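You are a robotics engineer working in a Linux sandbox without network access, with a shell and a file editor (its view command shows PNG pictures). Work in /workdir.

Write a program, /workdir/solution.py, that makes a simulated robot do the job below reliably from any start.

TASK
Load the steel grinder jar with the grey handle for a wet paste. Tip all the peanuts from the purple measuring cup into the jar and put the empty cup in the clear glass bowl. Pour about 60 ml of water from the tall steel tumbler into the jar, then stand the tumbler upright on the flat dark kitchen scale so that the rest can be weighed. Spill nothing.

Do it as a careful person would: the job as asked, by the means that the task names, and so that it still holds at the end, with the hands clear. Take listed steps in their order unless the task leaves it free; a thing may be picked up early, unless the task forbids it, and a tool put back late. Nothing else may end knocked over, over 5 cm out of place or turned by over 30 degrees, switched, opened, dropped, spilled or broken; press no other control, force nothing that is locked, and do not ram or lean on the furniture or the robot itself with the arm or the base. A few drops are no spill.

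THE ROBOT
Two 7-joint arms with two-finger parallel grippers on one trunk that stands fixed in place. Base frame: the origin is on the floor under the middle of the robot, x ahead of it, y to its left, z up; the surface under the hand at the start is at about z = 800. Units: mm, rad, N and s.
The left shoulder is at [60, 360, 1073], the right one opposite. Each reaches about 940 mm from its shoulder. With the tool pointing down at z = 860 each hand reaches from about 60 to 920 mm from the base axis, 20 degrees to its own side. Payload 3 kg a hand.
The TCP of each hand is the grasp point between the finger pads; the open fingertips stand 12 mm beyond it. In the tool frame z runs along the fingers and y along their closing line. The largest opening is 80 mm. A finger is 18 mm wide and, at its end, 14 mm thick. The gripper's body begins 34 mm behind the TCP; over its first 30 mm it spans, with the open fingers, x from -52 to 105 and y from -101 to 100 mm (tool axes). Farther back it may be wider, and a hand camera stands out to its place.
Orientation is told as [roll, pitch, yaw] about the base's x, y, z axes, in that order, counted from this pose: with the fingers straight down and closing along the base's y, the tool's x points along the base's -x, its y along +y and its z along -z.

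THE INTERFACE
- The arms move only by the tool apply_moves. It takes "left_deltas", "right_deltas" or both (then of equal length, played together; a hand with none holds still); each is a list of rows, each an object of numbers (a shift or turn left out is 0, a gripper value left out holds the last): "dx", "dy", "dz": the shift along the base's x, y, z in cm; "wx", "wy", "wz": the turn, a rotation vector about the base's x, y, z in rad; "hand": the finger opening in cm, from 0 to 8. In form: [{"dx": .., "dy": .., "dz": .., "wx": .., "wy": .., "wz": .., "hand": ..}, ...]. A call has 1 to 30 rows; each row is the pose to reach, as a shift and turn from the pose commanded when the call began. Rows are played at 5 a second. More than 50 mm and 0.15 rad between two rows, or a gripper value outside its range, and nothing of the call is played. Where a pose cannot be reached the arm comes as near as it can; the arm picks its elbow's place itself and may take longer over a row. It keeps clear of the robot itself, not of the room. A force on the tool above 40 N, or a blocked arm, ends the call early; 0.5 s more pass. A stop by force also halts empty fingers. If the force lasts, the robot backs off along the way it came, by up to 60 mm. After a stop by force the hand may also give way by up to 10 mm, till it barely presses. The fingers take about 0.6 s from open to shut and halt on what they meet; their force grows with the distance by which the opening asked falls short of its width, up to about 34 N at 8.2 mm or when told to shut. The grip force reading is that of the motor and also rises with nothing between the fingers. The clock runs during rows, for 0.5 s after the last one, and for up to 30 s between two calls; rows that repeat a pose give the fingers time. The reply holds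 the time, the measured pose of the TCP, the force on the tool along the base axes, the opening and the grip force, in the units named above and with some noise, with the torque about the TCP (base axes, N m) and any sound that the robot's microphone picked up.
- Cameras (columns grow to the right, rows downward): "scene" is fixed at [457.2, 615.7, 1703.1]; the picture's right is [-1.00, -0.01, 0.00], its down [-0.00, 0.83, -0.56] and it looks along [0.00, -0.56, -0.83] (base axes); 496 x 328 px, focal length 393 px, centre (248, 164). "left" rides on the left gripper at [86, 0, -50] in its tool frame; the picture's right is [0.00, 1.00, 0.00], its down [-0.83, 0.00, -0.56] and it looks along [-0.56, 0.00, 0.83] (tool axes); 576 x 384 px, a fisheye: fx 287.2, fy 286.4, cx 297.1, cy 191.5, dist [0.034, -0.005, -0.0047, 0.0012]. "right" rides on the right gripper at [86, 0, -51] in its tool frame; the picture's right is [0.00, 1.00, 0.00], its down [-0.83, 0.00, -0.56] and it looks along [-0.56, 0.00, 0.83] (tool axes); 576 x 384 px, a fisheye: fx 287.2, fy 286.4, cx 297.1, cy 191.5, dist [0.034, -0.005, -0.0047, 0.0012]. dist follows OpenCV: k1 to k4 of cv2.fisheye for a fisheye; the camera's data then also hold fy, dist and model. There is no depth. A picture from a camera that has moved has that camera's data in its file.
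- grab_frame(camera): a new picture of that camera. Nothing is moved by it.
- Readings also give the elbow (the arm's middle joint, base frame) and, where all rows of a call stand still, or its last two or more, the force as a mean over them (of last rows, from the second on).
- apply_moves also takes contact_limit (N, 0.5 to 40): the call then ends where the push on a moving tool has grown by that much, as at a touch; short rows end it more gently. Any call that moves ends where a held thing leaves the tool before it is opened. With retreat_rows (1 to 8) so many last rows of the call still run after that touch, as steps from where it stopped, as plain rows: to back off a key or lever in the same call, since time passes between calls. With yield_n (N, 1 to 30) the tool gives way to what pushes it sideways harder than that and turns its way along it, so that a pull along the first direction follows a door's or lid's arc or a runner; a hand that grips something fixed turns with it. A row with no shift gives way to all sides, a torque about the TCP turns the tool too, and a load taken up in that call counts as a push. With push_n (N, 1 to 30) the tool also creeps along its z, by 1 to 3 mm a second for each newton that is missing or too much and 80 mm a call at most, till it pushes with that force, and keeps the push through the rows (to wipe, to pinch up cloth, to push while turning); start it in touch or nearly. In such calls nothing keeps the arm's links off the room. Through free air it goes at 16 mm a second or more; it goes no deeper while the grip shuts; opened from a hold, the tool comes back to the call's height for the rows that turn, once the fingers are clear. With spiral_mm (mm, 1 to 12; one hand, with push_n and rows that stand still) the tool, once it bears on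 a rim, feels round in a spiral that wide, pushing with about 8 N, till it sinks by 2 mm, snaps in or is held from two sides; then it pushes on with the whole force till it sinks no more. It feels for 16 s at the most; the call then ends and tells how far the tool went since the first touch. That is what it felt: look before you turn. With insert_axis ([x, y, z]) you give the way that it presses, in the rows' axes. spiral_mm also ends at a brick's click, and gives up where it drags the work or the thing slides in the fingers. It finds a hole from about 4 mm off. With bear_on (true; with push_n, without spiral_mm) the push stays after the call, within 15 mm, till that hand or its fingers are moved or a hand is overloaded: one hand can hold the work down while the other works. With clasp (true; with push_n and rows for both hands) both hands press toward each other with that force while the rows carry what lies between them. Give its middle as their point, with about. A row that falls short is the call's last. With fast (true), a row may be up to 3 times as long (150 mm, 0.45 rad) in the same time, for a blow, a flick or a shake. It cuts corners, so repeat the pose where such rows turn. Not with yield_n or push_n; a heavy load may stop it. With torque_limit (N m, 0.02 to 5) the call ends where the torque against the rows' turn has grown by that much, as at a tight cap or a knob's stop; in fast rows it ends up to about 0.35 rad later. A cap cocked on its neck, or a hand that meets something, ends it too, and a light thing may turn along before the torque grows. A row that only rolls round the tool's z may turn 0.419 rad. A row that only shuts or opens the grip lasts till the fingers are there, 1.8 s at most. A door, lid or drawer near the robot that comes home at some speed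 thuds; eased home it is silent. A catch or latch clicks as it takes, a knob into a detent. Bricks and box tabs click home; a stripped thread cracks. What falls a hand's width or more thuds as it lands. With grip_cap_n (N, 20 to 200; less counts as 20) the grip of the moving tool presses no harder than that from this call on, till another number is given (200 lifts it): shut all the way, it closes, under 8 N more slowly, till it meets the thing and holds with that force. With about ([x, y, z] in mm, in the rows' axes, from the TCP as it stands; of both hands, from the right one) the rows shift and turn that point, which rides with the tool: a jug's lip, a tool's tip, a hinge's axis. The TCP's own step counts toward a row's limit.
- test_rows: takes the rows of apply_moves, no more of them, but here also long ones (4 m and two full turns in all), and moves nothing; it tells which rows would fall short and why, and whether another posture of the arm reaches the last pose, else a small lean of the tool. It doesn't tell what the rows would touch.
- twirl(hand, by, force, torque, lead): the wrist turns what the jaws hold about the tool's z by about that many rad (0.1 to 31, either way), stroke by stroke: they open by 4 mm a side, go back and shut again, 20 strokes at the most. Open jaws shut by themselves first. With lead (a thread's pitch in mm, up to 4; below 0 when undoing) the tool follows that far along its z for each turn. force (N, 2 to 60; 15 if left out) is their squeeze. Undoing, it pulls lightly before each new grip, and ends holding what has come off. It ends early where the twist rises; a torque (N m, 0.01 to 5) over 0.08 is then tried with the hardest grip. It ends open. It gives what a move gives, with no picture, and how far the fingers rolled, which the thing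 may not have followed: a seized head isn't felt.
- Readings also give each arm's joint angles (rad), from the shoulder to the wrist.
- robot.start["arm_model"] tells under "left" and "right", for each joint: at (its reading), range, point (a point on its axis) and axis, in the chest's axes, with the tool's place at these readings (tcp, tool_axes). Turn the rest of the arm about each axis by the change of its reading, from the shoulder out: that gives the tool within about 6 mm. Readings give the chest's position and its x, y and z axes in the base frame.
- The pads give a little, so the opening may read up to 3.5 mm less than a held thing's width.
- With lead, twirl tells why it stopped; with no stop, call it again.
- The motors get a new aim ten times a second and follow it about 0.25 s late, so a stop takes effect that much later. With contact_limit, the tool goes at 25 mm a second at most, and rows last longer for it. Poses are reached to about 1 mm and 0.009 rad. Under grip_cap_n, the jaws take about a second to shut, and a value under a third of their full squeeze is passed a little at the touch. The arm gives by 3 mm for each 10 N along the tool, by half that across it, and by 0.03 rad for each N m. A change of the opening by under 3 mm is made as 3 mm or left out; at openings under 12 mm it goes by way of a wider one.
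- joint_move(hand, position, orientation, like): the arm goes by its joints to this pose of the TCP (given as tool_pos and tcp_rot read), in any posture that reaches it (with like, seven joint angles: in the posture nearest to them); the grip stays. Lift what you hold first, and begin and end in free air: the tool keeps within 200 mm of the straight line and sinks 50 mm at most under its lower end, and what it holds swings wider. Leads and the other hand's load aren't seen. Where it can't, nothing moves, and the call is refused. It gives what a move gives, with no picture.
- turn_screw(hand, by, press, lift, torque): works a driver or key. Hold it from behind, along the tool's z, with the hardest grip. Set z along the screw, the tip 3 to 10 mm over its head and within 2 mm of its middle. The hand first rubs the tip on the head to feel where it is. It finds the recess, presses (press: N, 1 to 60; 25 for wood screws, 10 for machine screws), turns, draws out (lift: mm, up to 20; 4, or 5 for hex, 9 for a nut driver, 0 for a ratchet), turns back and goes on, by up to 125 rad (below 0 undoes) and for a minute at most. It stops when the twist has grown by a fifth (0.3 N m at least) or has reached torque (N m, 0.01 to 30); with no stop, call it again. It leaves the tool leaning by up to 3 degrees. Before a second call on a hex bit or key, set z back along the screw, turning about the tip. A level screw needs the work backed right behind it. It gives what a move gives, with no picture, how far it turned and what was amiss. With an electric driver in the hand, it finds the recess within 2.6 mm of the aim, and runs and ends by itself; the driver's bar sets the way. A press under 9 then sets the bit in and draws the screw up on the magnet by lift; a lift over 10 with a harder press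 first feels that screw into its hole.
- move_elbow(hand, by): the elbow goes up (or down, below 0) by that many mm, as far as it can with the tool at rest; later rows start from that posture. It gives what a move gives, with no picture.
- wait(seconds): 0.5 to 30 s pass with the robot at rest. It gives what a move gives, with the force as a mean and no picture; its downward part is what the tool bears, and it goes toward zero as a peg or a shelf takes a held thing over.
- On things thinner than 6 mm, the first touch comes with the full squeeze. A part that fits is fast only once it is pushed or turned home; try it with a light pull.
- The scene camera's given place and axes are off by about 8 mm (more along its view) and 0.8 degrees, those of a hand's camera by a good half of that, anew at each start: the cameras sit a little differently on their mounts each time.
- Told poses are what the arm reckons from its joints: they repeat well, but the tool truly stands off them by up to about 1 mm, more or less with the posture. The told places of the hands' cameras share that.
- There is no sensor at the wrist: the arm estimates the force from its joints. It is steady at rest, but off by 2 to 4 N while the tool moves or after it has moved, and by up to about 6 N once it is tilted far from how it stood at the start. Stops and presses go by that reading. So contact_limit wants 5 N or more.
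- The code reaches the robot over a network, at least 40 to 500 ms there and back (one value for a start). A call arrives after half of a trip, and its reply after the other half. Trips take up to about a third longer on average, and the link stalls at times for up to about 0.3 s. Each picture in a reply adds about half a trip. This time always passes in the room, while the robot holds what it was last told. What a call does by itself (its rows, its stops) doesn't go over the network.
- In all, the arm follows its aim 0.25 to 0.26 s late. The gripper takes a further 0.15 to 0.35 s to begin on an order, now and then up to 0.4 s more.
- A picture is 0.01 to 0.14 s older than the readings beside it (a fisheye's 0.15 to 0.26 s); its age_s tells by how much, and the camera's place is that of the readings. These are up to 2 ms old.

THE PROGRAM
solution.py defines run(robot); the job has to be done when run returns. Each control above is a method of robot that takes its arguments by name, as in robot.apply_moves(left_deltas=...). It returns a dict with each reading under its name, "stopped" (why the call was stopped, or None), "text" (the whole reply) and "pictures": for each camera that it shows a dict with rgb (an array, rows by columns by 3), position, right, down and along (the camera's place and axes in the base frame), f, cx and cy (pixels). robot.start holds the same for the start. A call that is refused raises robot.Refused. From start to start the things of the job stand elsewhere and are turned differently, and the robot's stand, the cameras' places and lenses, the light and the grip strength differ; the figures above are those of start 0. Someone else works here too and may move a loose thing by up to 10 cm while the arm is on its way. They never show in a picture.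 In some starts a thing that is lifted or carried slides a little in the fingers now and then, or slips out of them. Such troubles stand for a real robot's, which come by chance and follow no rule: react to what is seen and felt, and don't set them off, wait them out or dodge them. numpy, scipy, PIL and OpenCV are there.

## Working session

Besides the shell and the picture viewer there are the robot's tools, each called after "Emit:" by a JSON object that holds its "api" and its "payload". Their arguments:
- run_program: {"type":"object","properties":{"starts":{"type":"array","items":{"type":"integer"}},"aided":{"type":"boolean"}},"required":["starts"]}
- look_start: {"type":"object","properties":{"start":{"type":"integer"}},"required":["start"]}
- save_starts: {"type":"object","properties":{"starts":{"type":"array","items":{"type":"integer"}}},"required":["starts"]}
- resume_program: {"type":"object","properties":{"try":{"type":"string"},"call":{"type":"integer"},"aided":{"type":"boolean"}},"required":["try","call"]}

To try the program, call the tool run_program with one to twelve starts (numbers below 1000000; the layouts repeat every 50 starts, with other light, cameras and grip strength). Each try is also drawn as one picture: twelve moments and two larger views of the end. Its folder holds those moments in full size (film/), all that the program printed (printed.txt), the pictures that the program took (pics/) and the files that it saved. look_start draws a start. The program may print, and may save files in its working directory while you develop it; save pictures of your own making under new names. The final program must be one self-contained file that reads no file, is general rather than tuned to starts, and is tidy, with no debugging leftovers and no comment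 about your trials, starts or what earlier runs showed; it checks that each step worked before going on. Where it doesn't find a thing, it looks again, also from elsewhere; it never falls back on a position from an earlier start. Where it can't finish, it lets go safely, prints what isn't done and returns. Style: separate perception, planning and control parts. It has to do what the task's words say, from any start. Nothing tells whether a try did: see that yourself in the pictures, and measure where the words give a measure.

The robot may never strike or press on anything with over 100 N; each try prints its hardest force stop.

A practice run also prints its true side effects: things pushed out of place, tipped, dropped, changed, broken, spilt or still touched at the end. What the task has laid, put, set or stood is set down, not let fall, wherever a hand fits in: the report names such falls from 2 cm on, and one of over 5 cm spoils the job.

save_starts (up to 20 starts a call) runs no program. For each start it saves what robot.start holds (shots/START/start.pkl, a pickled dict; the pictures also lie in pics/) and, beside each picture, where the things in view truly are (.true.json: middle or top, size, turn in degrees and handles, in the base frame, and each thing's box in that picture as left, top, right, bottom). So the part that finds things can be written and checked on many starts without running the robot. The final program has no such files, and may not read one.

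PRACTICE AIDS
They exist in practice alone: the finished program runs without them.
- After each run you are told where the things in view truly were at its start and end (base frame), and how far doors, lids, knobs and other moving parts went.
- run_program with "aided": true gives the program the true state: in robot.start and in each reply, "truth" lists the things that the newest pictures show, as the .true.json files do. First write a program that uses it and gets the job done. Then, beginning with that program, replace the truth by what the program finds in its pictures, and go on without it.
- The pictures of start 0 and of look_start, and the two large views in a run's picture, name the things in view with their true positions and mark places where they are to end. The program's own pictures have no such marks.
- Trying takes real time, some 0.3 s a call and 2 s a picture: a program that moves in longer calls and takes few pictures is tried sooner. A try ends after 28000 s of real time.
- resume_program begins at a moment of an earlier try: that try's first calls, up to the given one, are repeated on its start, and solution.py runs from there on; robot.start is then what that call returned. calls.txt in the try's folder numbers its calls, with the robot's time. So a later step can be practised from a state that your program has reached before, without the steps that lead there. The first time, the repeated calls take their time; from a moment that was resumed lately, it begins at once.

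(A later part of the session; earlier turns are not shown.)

```bash
cd /workdir && cat dev/build.sh && wc -l src/*.py && cat src/a_geometry.py src/b_perception.py
```

```text
cd /workdir; cat src/[a-d]_*.py dev/x_debug.py > solution.py; python3 -m pyflakes solution.py 2>/dev/null | head; python3 -c "compile(open('/workdir/solution.py').read(),'s','exec')"
  183 src/a_geometry.py
  414 src/b_perception.py
  537 src/c_planning.py
  460 src/d_control.py
 1594 total
"""Load the grinder jar: peanuts from the measuring cup, then 60 ml of water from the tumbler.

Geometry    poses, and the shapes of the hand and of the things
Perception  camera calibration, finding the things, the pose of a held vessel, its contents
Planning    arm model, clearances, and the choice of arm, grasp, pour and set-down
Control     motions of the arms, and the steps of the job with their checks

Lengths are in mm, angles in rad, volumes in ml. A pose is a 4 x 4 matrix in the base frame.
"""
from copy import copy
from dataclasses import dataclass, replace
from functools import cache
from itertools import combinations, islice, product

import cv2
import numpy as np
from scipy import ndimage, signal
from scipy.optimize import least_squares
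from scipy.spatial.transform import Rotation

# ======================================================================================
# Geometry
# ======================================================================================

DEG = np.pi / 180
TABLE = 800.0
TABLE_FRONT = 410.0  # from this x on there surely is a table under a vessel
DOSE = 60.0
OPEN = 80.0
TOOL_DOWN = np.diag([-1.0, 1.0, -1.0, 1.0])


def shift(x=0.0, y=0.0, z=0.0):
    """Translations; like the rotations below it takes numbers or arrays of them."""
    offset = np.stack(np.broadcast_arrays(x, y, z), -1)
    pose = np.tile(np.eye(4), offset.shape[:-1] + (1, 1))
    pose[..., :3, 3] = offset
    return pose


def plane_turn(angle, i, j):
    pose = np.tile(np.eye(4), np.shape(angle) + (1, 1))
    pose[..., i, i] = pose[..., j, j] = np.cos(angle)
    pose[..., j, i] = np.sin(angle)
    pose[..., i, j] = -np.sin(angle)
    return pose


def turn_x(angle):
    return plane_turn(angle, 1, 2)


def turn_y(angle):
    return plane_turn(angle, 2, 0)


def turn_z(angle):
    return plane_turn(angle, 0, 1)


def twist(values):
    """The pose given by a shift and a rotation vector."""
    pose = shift(*values[:3])
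    pose[:3, :3] = Rotation.from_rotvec(values[3:]).as_matrix()
    return pose


def apply(pose, points):
    return points @ np.swapaxes(pose[..., :3, :3], -1, -2) + pose[..., None, :3, 3]


def difference(start, end):
    """Shift and rotation vector, in the base's axes, that lead from one pose to another."""
    turn = Rotation.from_matrix(end[:3, :3] @ start[:3, :3].T).as_rotvec()
    return end[:3, 3] - start[:3, 3], turn


def blend(start, end, share):
    move, turn = difference(start, end)
    pose = shift(*(start[:3, 3] + share * move))
    pose[:3, :3] = Rotation.from_rotvec(share * turn).as_matrix() @ start[:3, :3]
    return pose


def distance(a, b):
    return float(np.linalg.norm(a[:3, 3] - b[:3, 3]))


def pose_gap(poses, pose):
    """How far poses are from one pose, in place and in turn together."""
    return np.linalg.norm((poses - pose) * [100, 100, 100, 1], axis=(-2, -1))


def heading(pose):
    return np.arctan2(-pose[..., 0, 1], pose[..., 1, 1])


def wrap(angle):
    return (angle + np.pi) % (2 * np.pi) - np.pi


def standing(x, y, yaw=0.0):
    """The pose of a thing that stands on the table."""
    return shift(x, y, TABLE) @ turn_z(yaw)


def leaning(lean):
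    """The tool pointing down and by `lean` toward +x, with its camera on the +x side."""
    return turn_y(-lean) @ np.diag([1.0, -1.0, -1.0, 1.0])


def ring(radius, z, count):
    angle = np.arange(count) * 2 * np.pi / count
    return np.stack([radius * np.cos(angle), radius * np.sin(angle), np.full(count, z)], -1)


def lattice(*ranges):
    return np.array(list(product(*ranges)), float)


# Each thing's frame lies on its axis, at its foot. The cup's spout and the jar's handle point
# along +x, the cup's handle and the scale's display lie toward -x.
RIM = {  # radius and height of the middle of the rim
    "cup": (28.5, 35.0), "tumbler": (35.3, 94.2), "jar": (56.0, 102.0), "bowl": (94.5, 87.0)}
HANDLE_HEIGHT = 31.0
SCALE_HALF = (110.0, 85.0)
SCALE_HEIGHT = 18.0
PAN_OFFSET = 18.0
BOWL_FLOOR = 5.5
FOOT = {"cup": 23.0, "tumbler": 32.0}  # radius
WALL_SLOPE = 0.038

SURFACE = {
    "jar": np.vstack([ring(58, 104, 72), ring(55, 80, 24), ring(53, 55, 24), ring(64, 28, 24),
                      lattice(range(60, 115, 9), (-14, 0, 14), (112,)),
                      lattice((75, 105), (-14, 14), (30, 50, 70, 90))]),
    "tumbler": np.vstack([ring(36, 95, 36), ring(35, 70, 18), ring(34, 45, 18), ring(33, 20, 18)]),
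    "bowl": np.vstack([ring(96.5, 88, 90), ring(93, 89, 90), ring(91, 62, 45), ring(79, 36, 36),
                       ring(60, 14, 24)]),
    "cup": np.vstack([ring(30, 35, 18), lattice(range(-97, -30, 13), (-17, 17), (34,))]),
    "scale": lattice(range(-110, 111, 20), range(-85, 86, 17), (SCALE_HEIGHT,)),
}
FOOTPRINT = {  # upright cylinders that enclose a thing: place along its x, radius, height
    "jar": [(0, 66, 104), (88, 30, 112)], "tumbler": [(0, 36, 95)], "bowl": [(0, 97, 89)],
    "cup": [(0, 33, 35), (-48, 22, 35), (-80, 20, 35)], "scale": []}


def handle_half_width(x):
    return 18.7 + 0.07 * (x + 23)


def inner_radius(z):
    """Of the tumbler, at a height over its foot; its wall rounds off into the floor."""
    return 31.15 + WALL_SLOPE * z - (6 - np.sqrt(36 - np.clip(7 - z, 0, 6) ** 2))


def water_volume(level):
    z = np.linspace(1, level, 200)
    return np.pi * np.mean(inner_radius(z) ** 2) * (level - 1) / 1000


def water_kept(tilt):
    """The most that the tumbler holds at a tilt; the water stands a little over the lip."""
    z = np.linspace(1, 95, 200)
    radius = inner_radius(z)
    edge = np.clip((radius[-1] - ((95 - z) * np.cos(tilt) + 1.8) / np.sin(tilt)) / radius, -1, 1)
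    return np.mean(radius ** 2 * (np.arccos(edge) - edge * np.sqrt(1 - edge ** 2))) * 94 / 1000


def hand_boxes(opening):
    """Lower and upper corners of the boxes that make up the hand, in the tool frame."""
    gap = opening / 2
    return np.array([
        [(-9, gap, -11), (9, gap + 15, 12)], [(-9, -gap - 15, -11), (9, -gap, 12)],
        [(-11, gap, -37), (11, gap + 27, -11)], [(-11, -gap - 27, -37), (11, -gap, -11)],
        [(-20, -101, -66), (20, 101, -37)], [(-30, -103, -110), (30, 103, -66)],
        [(-52, -19, -86), (-20, 19, -44)], [(30, -10, -110), (80, 10, -72)],
        [(73, -22, -89), (108, 22, -52)], [(-50, -50, -160), (70, 50, -110)]], float)


def box_corners(boxes):
    return np.vstack([lattice(*box.T) for box in boxes])


# ======================================================================================
# Perception
# ======================================================================================

WHOLE_TABLE = np.array([(170.0, -720.0), (1030.0, 580.0)])


def blur(image, sigma):
    return cv2.GaussianBlur(np.asarray(image, np.float32), (0, 0), sigma)


def plane_grid(low, high, z, step):
    x, y = np.meshgrid(*(np.arange(a, b + step / 2, step) for a, b in zip(low, high)), indexing="ij")
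    return np.stack([x, y, np.full(x.shape, z)], -1)


class View:
    """A picture of a hand's fisheye camera.

    `mount` corrects the camera's told pose. `white` is the colour that the camera gives to the
    hand's white parts; if it is not known yet, it is taken from this picture.
    """

    def __init__(self, picture, tool, opening, mount, white):
        axes = Rotation.from_matrix(np.transpose([picture[key] for key in ("right", "down", "along")]))
        self.told = twist(np.r_[picture["position"], axes.as_rotvec()])
        self.pose, self.tool = self.told @ twist(mount), tool
        self.focal = np.array([picture["f"], picture["fy"]])
        self.centre = np.array([picture["cx"], picture["cy"]])
        self.distortion = np.r_[picture["dist"][::-1], 1.0]
        self.size = picture["rgb"].shape[1::-1]
        self.boxes = hand_boxes(opening)
        self.boxes[4] += [[-3], [3]]
        self.clear = self.past(self.boxes[:5])
        rgb = np.asarray(picture["rgb"], np.float32)
        self.white = self.hand_colour(rgb) if white is None else white
        red, green, blue = np.moveaxis(rgb * self.white.mean() / self.white, -1, 0)
        self.grey = (red + green + blue) / 3
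        self.purple = np.clip(((blue - green) / (blue + green + 20) - 0.06) / 0.25, 0, 1) * (red > green - 3)
        self.tan = blur((np.minimum(red, green) - blue) / (green + blue + 20), 1.5)

    def hand_colour(self, rgb):
        hand = rgb[(self.past([]) - self.clear > 0.9) & (rgb.max(-1) < 250)]
        return np.median(hand[hand.sum(1) >= np.percentile(hand.sum(1), 70)], 0) + 1

    def project(self, points):
        local = (points - self.pose[:3, 3]) @ self.pose[:3, :3]
        off_axis = np.hypot(local[..., 0], local[..., 1]) + 1e-9
        angle = np.minimum(np.arctan2(off_axis, local[..., 2]), 1.5)
        scale = angle * np.polyval(self.distortion, angle ** 2) / off_axis
        return local[..., :2] * scale[..., None] * self.focal + self.centre

    def rays(self, pixels):
        flat = (pixels - self.centre) / self.focal
        angle = radius = np.linalg.norm(flat, axis=-1, keepdims=True) + 1e-9
        for _ in range(4):
            angle = radius / np.polyval(self.distortion, angle ** 2)
        return np.concatenate([flat * np.sin(angle) / radius, np.cos(angle)], -1) @ self.pose[:3, :3].T

    def on_table(self, pixels):
        rays = self.rays(pixels)
        return self.pose[:2, 3] + rays[:, :2] * (TABLE - self.pose[2, 3]) / rays[:, 2:]

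    def sample(self, points, *images):
        pixels = self.project(points).astype(np.float32).reshape(len(points), -1, 2)
        return [cv2.remap(image, pixels, None, cv2.INTER_LINEAR).reshape(points.shape[:-1]) for image in images]

    def past(self, boxes):
        """1 where the picture shows the room, 0 at its border and on these boxes of the hand."""
        pixels = np.stack(np.meshgrid(*(np.arange(1.5, count, 4) for count in self.size)), -1)
        origin = (self.pose[:3, 3] - self.tool[:3, 3]) @ self.tool[:3, :3]
        rays = self.rays(pixels) @ self.tool[:3, :3] + 1e-12
        clear = np.linalg.norm(pixels - self.centre, axis=-1) < 1.06 * self.focal[0]
        for box in boxes:
            reach = (box[:, None, None] - origin) / rays
            clear &= np.maximum(reach.min(0).max(-1), 0) > reach.max(0).min(-1)
        clear[[0, -1]] = clear[:, [0, -1]] = False
        return cv2.resize(clear.astype(np.float32), self.size)

    def with_fingers(self):
        """This view with the fingers left in, for a vessel that shows in front of them."""
        view = copy(self)
        view.clear = self.past(self.boxes[4:5])
        return view

    def without(self, name, pose):
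        """This view without the part that a held vessel covers."""
        view = copy(self)
        view.clear = self.clear.copy()
        radius, height = RIM[name]
        parts = [np.vstack([ring(radius + (5 if name == "cup" else 2.5), height, 36), ring(radius, 0, 36)])]
        if name == "cup":
            parts.append(lattice(range(-100, -10, 20), (-21, 21), (HANDLE_HEIGHT,)))
        for part in parts:
            cv2.fillConvexPoly(view.clear, cv2.convexHull(self.project(apply(pose, part)).astype(np.int32)), 0)
        return view


def table_matches(first, second, reach):
    """Pixels of two views that show the same bits of the table's grain."""
    step, half = 1.4, 14
    grid = plane_grid(*WHOLE_TABLE, TABLE, step)
    grains, usable = [], True
    for view in (first, second):
        grey, clear = view.sample(grid, np.log(view.grey + 10), view.clear)
        grains.append(blur(grey, 0.8) - blur(grey, 4))
        usable &= ndimage.minimum_filter(clear, 2 * half + 9) > 0.9
    far = half + reach
    pairs = []
    for i, j in product(*(range(far, size - far, 16) for size in usable.shape)):
        if not usable[i, j]:
            continue
        fit = cv2.matchTemplate(grains[1][i - far:i + far + 1, j - far:j + far + 1],
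                                grains[0][i - half:i + half + 1, j - half:j + half + 1], cv2.TM_CCOEFF_NORMED)
        u, v = np.unravel_index(fit.argmax(), fit.shape)
        if fit[u, v] > 0.65 and 0 < min(u, v) and max(u, v) < 2 * reach:
            offset = [u + peak_offset(*fit[u - 1:u + 2, v]) - reach, v + peak_offset(*fit[u, v - 1:v + 2]) - reach, 0]
            pairs.append([grid[i, j], grid[i, j] + step * np.array(offset)])
    pairs = np.reshape(pairs, (-1, 2, 3))
    return first.project(pairs[:, 0]), second.project(pairs[:, 1])


def peak_offset(before, top, after):
    return 0.5 * (before - after) / np.minimum(before - 2 * top + after, -1e-9)


def calibrate(views, mount):
    """The mount correction with which the views of one camera agree on the table, or None."""
    spread = np.array([4, 4, 4, 0.008, 0.008, 0.008])

    def misfit(trial, matches):
        for view in views:
            view.pose = view.told @ twist(trial)
        return np.concatenate([(a.on_table(in_a) - b.on_table(in_b)).ravel() for a, b, (in_a, in_b) in matches]
                              + [0.3 * trial / spread])

    for reach in (16, 4):
        matches = [(a, b, table_matches(a, b, reach)) for a, b in combinations(views, 2)]
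        fit = least_squares(misfit, mount, x_scale=spread, loss="soft_l1", f_scale=0.3, args=(matches,))
        mount = fit.x
    return mount if np.sum(np.abs(misfit(mount, matches)) < 0.7) > 100 else None


def box_depth(x, y, half_x, half_y):
    return np.minimum(half_x - np.abs(x), half_y - np.abs(y))


def appearance(name, view, grid, step):
    """Maps, over a level plane, of the traits that mark a thing, and of how well they are seen."""
    offset = grid - view.pose[:3, 3]
    height = max(-offset[0, 0, 2], 1.0)
    pixel_size = (offset ** 2).sum(-1) / (height * view.focal[0])
    image = view.purple if name == "cup" else view.grey
    plane, clear = view.sample(grid, blur(image, min(0.35 * step * view.focal[0] / height, 2.5)), view.clear)
    steep = np.linalg.norm(offset, axis=-1) < 2.5 * height
    weight = ndimage.minimum_filter(clear, 5) * np.clip((3.6 - pixel_size) / 1.5, 0, 2) * steep

    def relative(values):
        return values / max(np.percentile(values[weight > 0], 70) if weight.any() else 0, 0.1)

    if name == "cup":
        return [plane], weight
    if name == "scale":
        grain = blur(np.abs(blur(plane, 0.5) - blur(plane, 1.2)), 1.0)
        return [np.clip(1.7 - 4.5 * relative(grain), 0, 1)], weight
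    slope_x, slope_y = np.gradient(np.log(plane + 25))
    slope = slope_x + 1j * slope_y
    edge_direction = ndimage.gaussian_filter(slope ** 2, 0.8) / (blur(np.abs(slope) ** 2, 0.8) + 0.06 ** 2)
    return [edge_direction, np.clip(2 * relative(plane) - 1.3, 0, 1)], weight


def template(name, around, yaw):
    """Regions around a turned thing, each with a trait and the factor by which it speaks for the thing."""
    x, y, _ = np.moveaxis(around @ turn_z(yaw)[:3, :3], -1, 0)
    radius = np.hypot(x, y)
    if name == "scale":
        depth = box_depth(x, y, *SCALE_HALF)
        printed = np.maximum(box_depth(x + 83, y + 15, 16, 48), box_depth(x - 92, y, 6, 23))
        return [((depth > 7) & (depth < 28) & (printed < -6), 0, 1),
                ((depth < 1) & (depth > -18) | (printed > 0), 0, -1)]
    if name == "cup":
        depth = np.maximum(RIM[name][0] - radius, box_depth(x + 58, y, 38, handle_half_width(x)))
        return [((depth > 0) & (depth < 4.5), 0, 1), ((depth < -3) & (depth > -10), 0, -0.8)]
    regions = [(np.abs(radius - RIM[name][0]) < 1.6, 0, np.exp(-2j * (np.arctan2(y, x) + yaw)))]
    if name == "tumbler":
        regions.append(((radius > 18) & (radius < 32), 1, -0.8))
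    return regions


def search(name, views, area, yaws):
    """The pose within an area that fits a standing thing best, its score and its share in view."""
    step, size, level = {"cup": (2.0, 55, 33), "scale": (3.0, 56, SCALE_HEIGHT), "tumbler": (1.5, 50, 94),
                         "jar": (1.5, 42, 102), "bowl": (2.0, 52, 87)}[name]
    grid = plane_grid(area[0] - size * step, area[1] + size * step, TABLE + level, step)
    traits, weights = map(np.array, zip(*(appearance(name, view, grid, step) for view in views)))
    seen = np.minimum(weights.sum(0), 1)
    traits = (traits * weights[:, None]).sum(0) / np.maximum(weights.sum(0), 1)
    around = plane_grid([-size * step] * 2, [size * step] * 2, 0, step)
    best = None, -np.inf, 0
    for yaw in yaws:
        score, shares = 0, []
        for region, trait, factor in template(name, around, yaw):
            share = signal.correlate(seen, region / region.sum(), "valid", "fft")
            total = signal.correlate(traits[trait], np.conj(factor) * region / region.sum(), "valid", "fft")
            score += total.real / (share + 0.02 if shares else np.maximum(0.75 * share + 0.25, 0.5))
            shares.append(share)
        peak = np.unravel_index(score.argmax(), score.shape)
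        if score[peak] > best[1]:
            best = standing(*grid[size:, size:][peak][:2], yaw), score[peak], shares[0][peak]
    return best


def rim_contour(radius, z, count=90):
    return ring(radius, z, count), ring(1, 0, count)


def cup_contour():
    angle = np.arange(-130, 131, 5) * DEG
    spout = np.abs(angle) < 30 * DEG
    facing = np.where(spout, np.sign(angle) * 30 * DEG, angle)
    radius = RIM["cup"][0] / np.cos(np.where(spout, 30 * DEG - np.abs(angle), 0))
    rows = [(r * np.cos(a), r * np.sin(a), 34.3, np.cos(f), np.sin(f), 0) for r, a, f in zip(radius, angle, facing)]
    rows += [(x, side * handle_half_width(x), 32.5, -0.07, side, 0) for x, side in product(range(-84, -26, 3), (-1, 1))]
    rows += [(x, y, 32.5, -1, 0, 0) for x, y in product((-43.3, -96.2), range(-5, 6, 2))]
    return np.hsplit(np.array(rows), 2)


CONTOUR = {"cup": cup_contour(), "tumbler": rim_contour(34.3, 94.4, 240),
           "jar": rim_contour(*RIM["jar"]), "bowl": rim_contour(*RIM["bowl"])}


def edge_profiles(view, image, points, normals, reach):
    """The image's slope across a contour, and which of the contour's points are in the clear."""
    offsets = np.linspace(-reach, reach, 41)
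    profile, clear = view.sample(points[:, None] + offsets[:, None] * normals[:, None], image, view.clear)
    return ndimage.gaussian_filter1d(profile, max(1, 8 / reach), order=1), offsets, clear[:, 8:-8].min(1) > 0.9


def strongest(response, offsets):
    peak = response[:, 1:-1].argmax(1) + 1
    around = np.take_along_axis(response, peak[:, None] + [-1, 0, 1], 1).T
    return offsets[peak] + np.clip(peak_offset(*around), -1, 1) * (offsets[1] - offsets[0])


def edge_rays(name, view, pose, reach):
    """Rays to the edges that a view shows near a thing's contour."""
    points, normals = CONTOUR[name]
    places, across = apply(pose, points), normals @ pose[:3, :3].T
    image = {"cup": -view.purple, "tumbler": -1 / (view.grey + 25)}.get(name, np.sqrt(view.grey))
    response, offsets, seen = edge_profiles(view, image, places, across, reach)
    if name == "tumbler":
        response = ndimage.gaussian_filter1d(response, 2.5, axis=0, mode="wrap")
    elif name != "cup":
        response = ndimage.gaussian_filter1d(np.abs(response), 35 / reach)
    rays = places + strongest(response, offsets)[:, None] * across - view.pose[:3, 3]
    seen &= -rays @ pose[:3, 2] > 0.5 * np.linalg.norm(rays, axis=1)
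    return np.stack(np.broadcast_arrays(points, normals, view.pose[:3, 3], rays))[:, seen]


def refine(name, views, pose_of, spread, reaches):
    """Fit a contour to the edges in the views.

    `pose_of` makes a pose of values that are expected within `spread` of zero. Gives the pose,
    the share of the contour that is in view, and the share of that which lies on an edge.
    """
    spread = np.array(spread, float)

    def misfit(values, points, normals, origins, rays):
        inverse = np.linalg.inv(pose_of(values))
        origins, rays = apply(inverse, origins), rays @ inverse[:3, :3].T
        hits = origins + rays * (points[:, 2:] - origins[:, 2:]) / rays[:, 2:]
        return np.r_[((hits - points) * normals).sum(1), 0.5 * values / spread]

    values = np.zeros(len(spread))
    for reach in reaches:
        edges = np.concatenate([edge_rays(name, view, pose_of(values), reach) for view in views], 1)
        fit = least_squares(misfit, values, x_scale=spread, loss="cauchy", f_scale=reach / 8, args=tuple(edges))
        values = fit.x
    on_edge = np.abs(fit.fun[:-len(spread)]) < reaches[-1] / 4
    return pose_of(values), len(on_edge) / len(CONTOUR[name][0]), on_edge.sum() / max(len(on_edge), 1)


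def jar_with_handle(views, jar):
    """The jar turned toward the pale bar that is the top of its handle, if that shows."""
    yaws = np.arange(0, 360, 3) * DEG
    points = apply(jar @ turn_z(yaws), lattice(range(64, 101, 4), (-14.5, -6, 6, 14.5), (110,)))
    total = count = 0
    for view in views:
        grey, clear = view.sample(points.reshape(len(yaws), -1, 4, 3), np.log(view.grey + 25), view.clear)
        seen = clear.min(-1) > 0.9
        contrast = grey[..., 1:3].min(-1) - grey[..., ::3].max(-1)
        total += (np.clip(contrast, -0.1, 0.3) * seen).sum(1)
        count += seen.sum(1)
    score = total / (count + 5)
    return jar @ turn_z(yaws[score.argmax()]) if score.max() > 0.08 else None


def standing_fit(name, views, coarse):
    if name not in CONTOUR:
        return coarse
    spread = (5, 5, 0.1 if name == "cup" else 1e-4)
    return refine(name, views, lambda v: coarse @ shift(*v[:2]) @ turn_z(v[2]), spread, (9, 6, 5))[0]


def yaw_range(name, middle, most):
    return middle + np.arange(-most, most + 1, 6) * DEG if name in ("cup", "scale") else [middle]


def locate(name, views, last=None):
    """The pose of a standing thing, sought around where it last was or else anywhere, or None."""
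    area = WHOLE_TABLE if last is None else last[:2, 3] + [[-130], [130]]
    pose, score, _ = search(name, views, area, yaw_range(name, 0, 180))
    DBG.append((name,'locate',score))
    if score < (0.58 if name in ("jar", "scale") else 0.47):
        return None
    pose = standing_fit(name, views, pose)
    return jar_with_handle(views, pose) if name == "jar" else pose


def confirm(name, view, last):
    """The thing's pose if it shows about where it last was, else None; and whether it is gone."""
    pose, score, seen = search(name, [view], last[:2, 3] + [[-9], [9]], yaw_range(name, heading(last), 6))
    DBG.append((name,'confirm',score,seen))
    if score < 0.45:
        return None, seen > 0.6 and score < 0.35
    return standing_fit(name, [view], pose), False


def held_pose(name, view, expected):
    """The pose of a vessel that may have slid between the pads, or None if it does not show."""
    view = view.with_fingers()
    in_tool = np.linalg.inv(view.tool) @ expected
    spread = (5, 1, 5) + (0.1 if name == "cup" else 1e-4,) * 3

    def pose_of(values):
        return view.tool @ twist(values) @ in_tool

    for reaches in ((4, 2.5, 2.5), (14, 9, 6, 4, 2.5)):
        pose, seen, fits = refine(name, [view], pose_of, spread, reaches)
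        DBG.append((seen,fits))
        if seen > 0.4 and fits > 0.55:
            return pose
    return None


def water_disc(view, tumbler, pitches):
    """The tumbler's pose and the water's level in it, from the pale disc of the surface.

    The disc's size tells the level, and its place within the rim how far the tumbler leans.
    """
    height = RIM["tumbler"][1]
    outward = ring(1, 0, 120)
    image = -np.log(view.grey + 10)

    def pitched(pitch):
        return tumbler @ shift(z=height) @ turn_y(pitch) @ shift(z=-height)

    def edges(level, pitch, reach):
        pose = pitched(pitch)
        points = outward * inner_radius(level)
        points[:, 2] = level - points @ pose[2, :3] / pose[2, 2]
        response, offsets, seen = edge_profiles(view, image, apply(pose, points), outward @ pose[:3, :3].T, reach)
        to_camera = (np.linalg.inv(pose) @ view.pose)[:3, 3] - points
        at_rim = points + to_camera * (height - points[:, 2:]) / to_camera[:, 2:]
        seen &= np.hypot(at_rim[:, 0], at_rim[:, 1]) < inner_radius(height) - 3
        return response[seen], offsets, outward[seen], to_camera[:, 2].mean()

    def support(guess):
        response = edges(*guess, 3.0)[0]
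        return np.clip(response[:, 13:28].max(1), 0, 0.04).sum() / max(len(response), 50)

    level, pitch = max(product(np.arange(8.0, 86.0, 2.5), pitches), key=support)
    for reach in (3.0, 2.0, 2.0, 2.0):
        response, offsets, normals, depth = edges(level, pitch, reach)
        if len(normals) < 30:
            return None
        found = strongest(response, offsets)
        fit = least_squares(lambda x: normals[:, :2] @ x[:2] + x[2] - found, np.zeros(3), loss="cauchy", f_scale=0.2)
        pitch -= fit.x[0] / max(height - level, 15)
        level = np.clip(level + fit.x[2] / (WALL_SLOPE + inner_radius(level) / depth), 4, 90)
    DBG.append(np.mean(np.abs(fit.fun) < 0.4))
    return (pitched(pitch), level) if np.mean(np.abs(fit.fun) < 0.4) > 0.6 else None


def measure_water(view, tumbler):
    """The pose of the held, upright tumbler and the volume of its water, or None."""
    for pitches in (np.arange(-14, 15, 2) * DEG, [0.0]):
        tumbler = held_pose("tumbler", view, tumbler)
        disc = None if tumbler is None else water_disc(view.with_fingers(), tumbler, pitches)
        if disc is None:
            return None
        tumbler, level = disc
    return tumbler, water_volume(level)


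def peanuts_show(view, cup):
    """Whether anything of a peanut's colour and of some size is seen within the cup's rim."""
    disc = plane_grid((-26, -26), (26, 26), RIM["cup"][1], 1.0)
    tan = view.sample(apply(cup, disc), view.tan)[0]
    DBG.append(np.sum((tan > 0.02) & (np.hypot(disc[..., 0], disc[..., 1]) < 25)))
    return np.sum((tan > 0.02) & (np.hypot(disc[..., 0], disc[..., 1]) < 25)) > 12


def cup_shows_in(view, bowl):
    floor = plane_grid((-70, -70), (70, 70), 35.0, 2.0)
    purple = view.sample(apply(bowl, floor), view.purple)[0]
    return 4 * purple[np.hypot(floor[..., 0], floor[..., 1]) < 70].sum() > 1500


def tumbler_shows_at(view, place):
    pose = held_pose("tumbler", view, place)
    return pose is not None and distance(pose, place) < 20
DBG=[]
```

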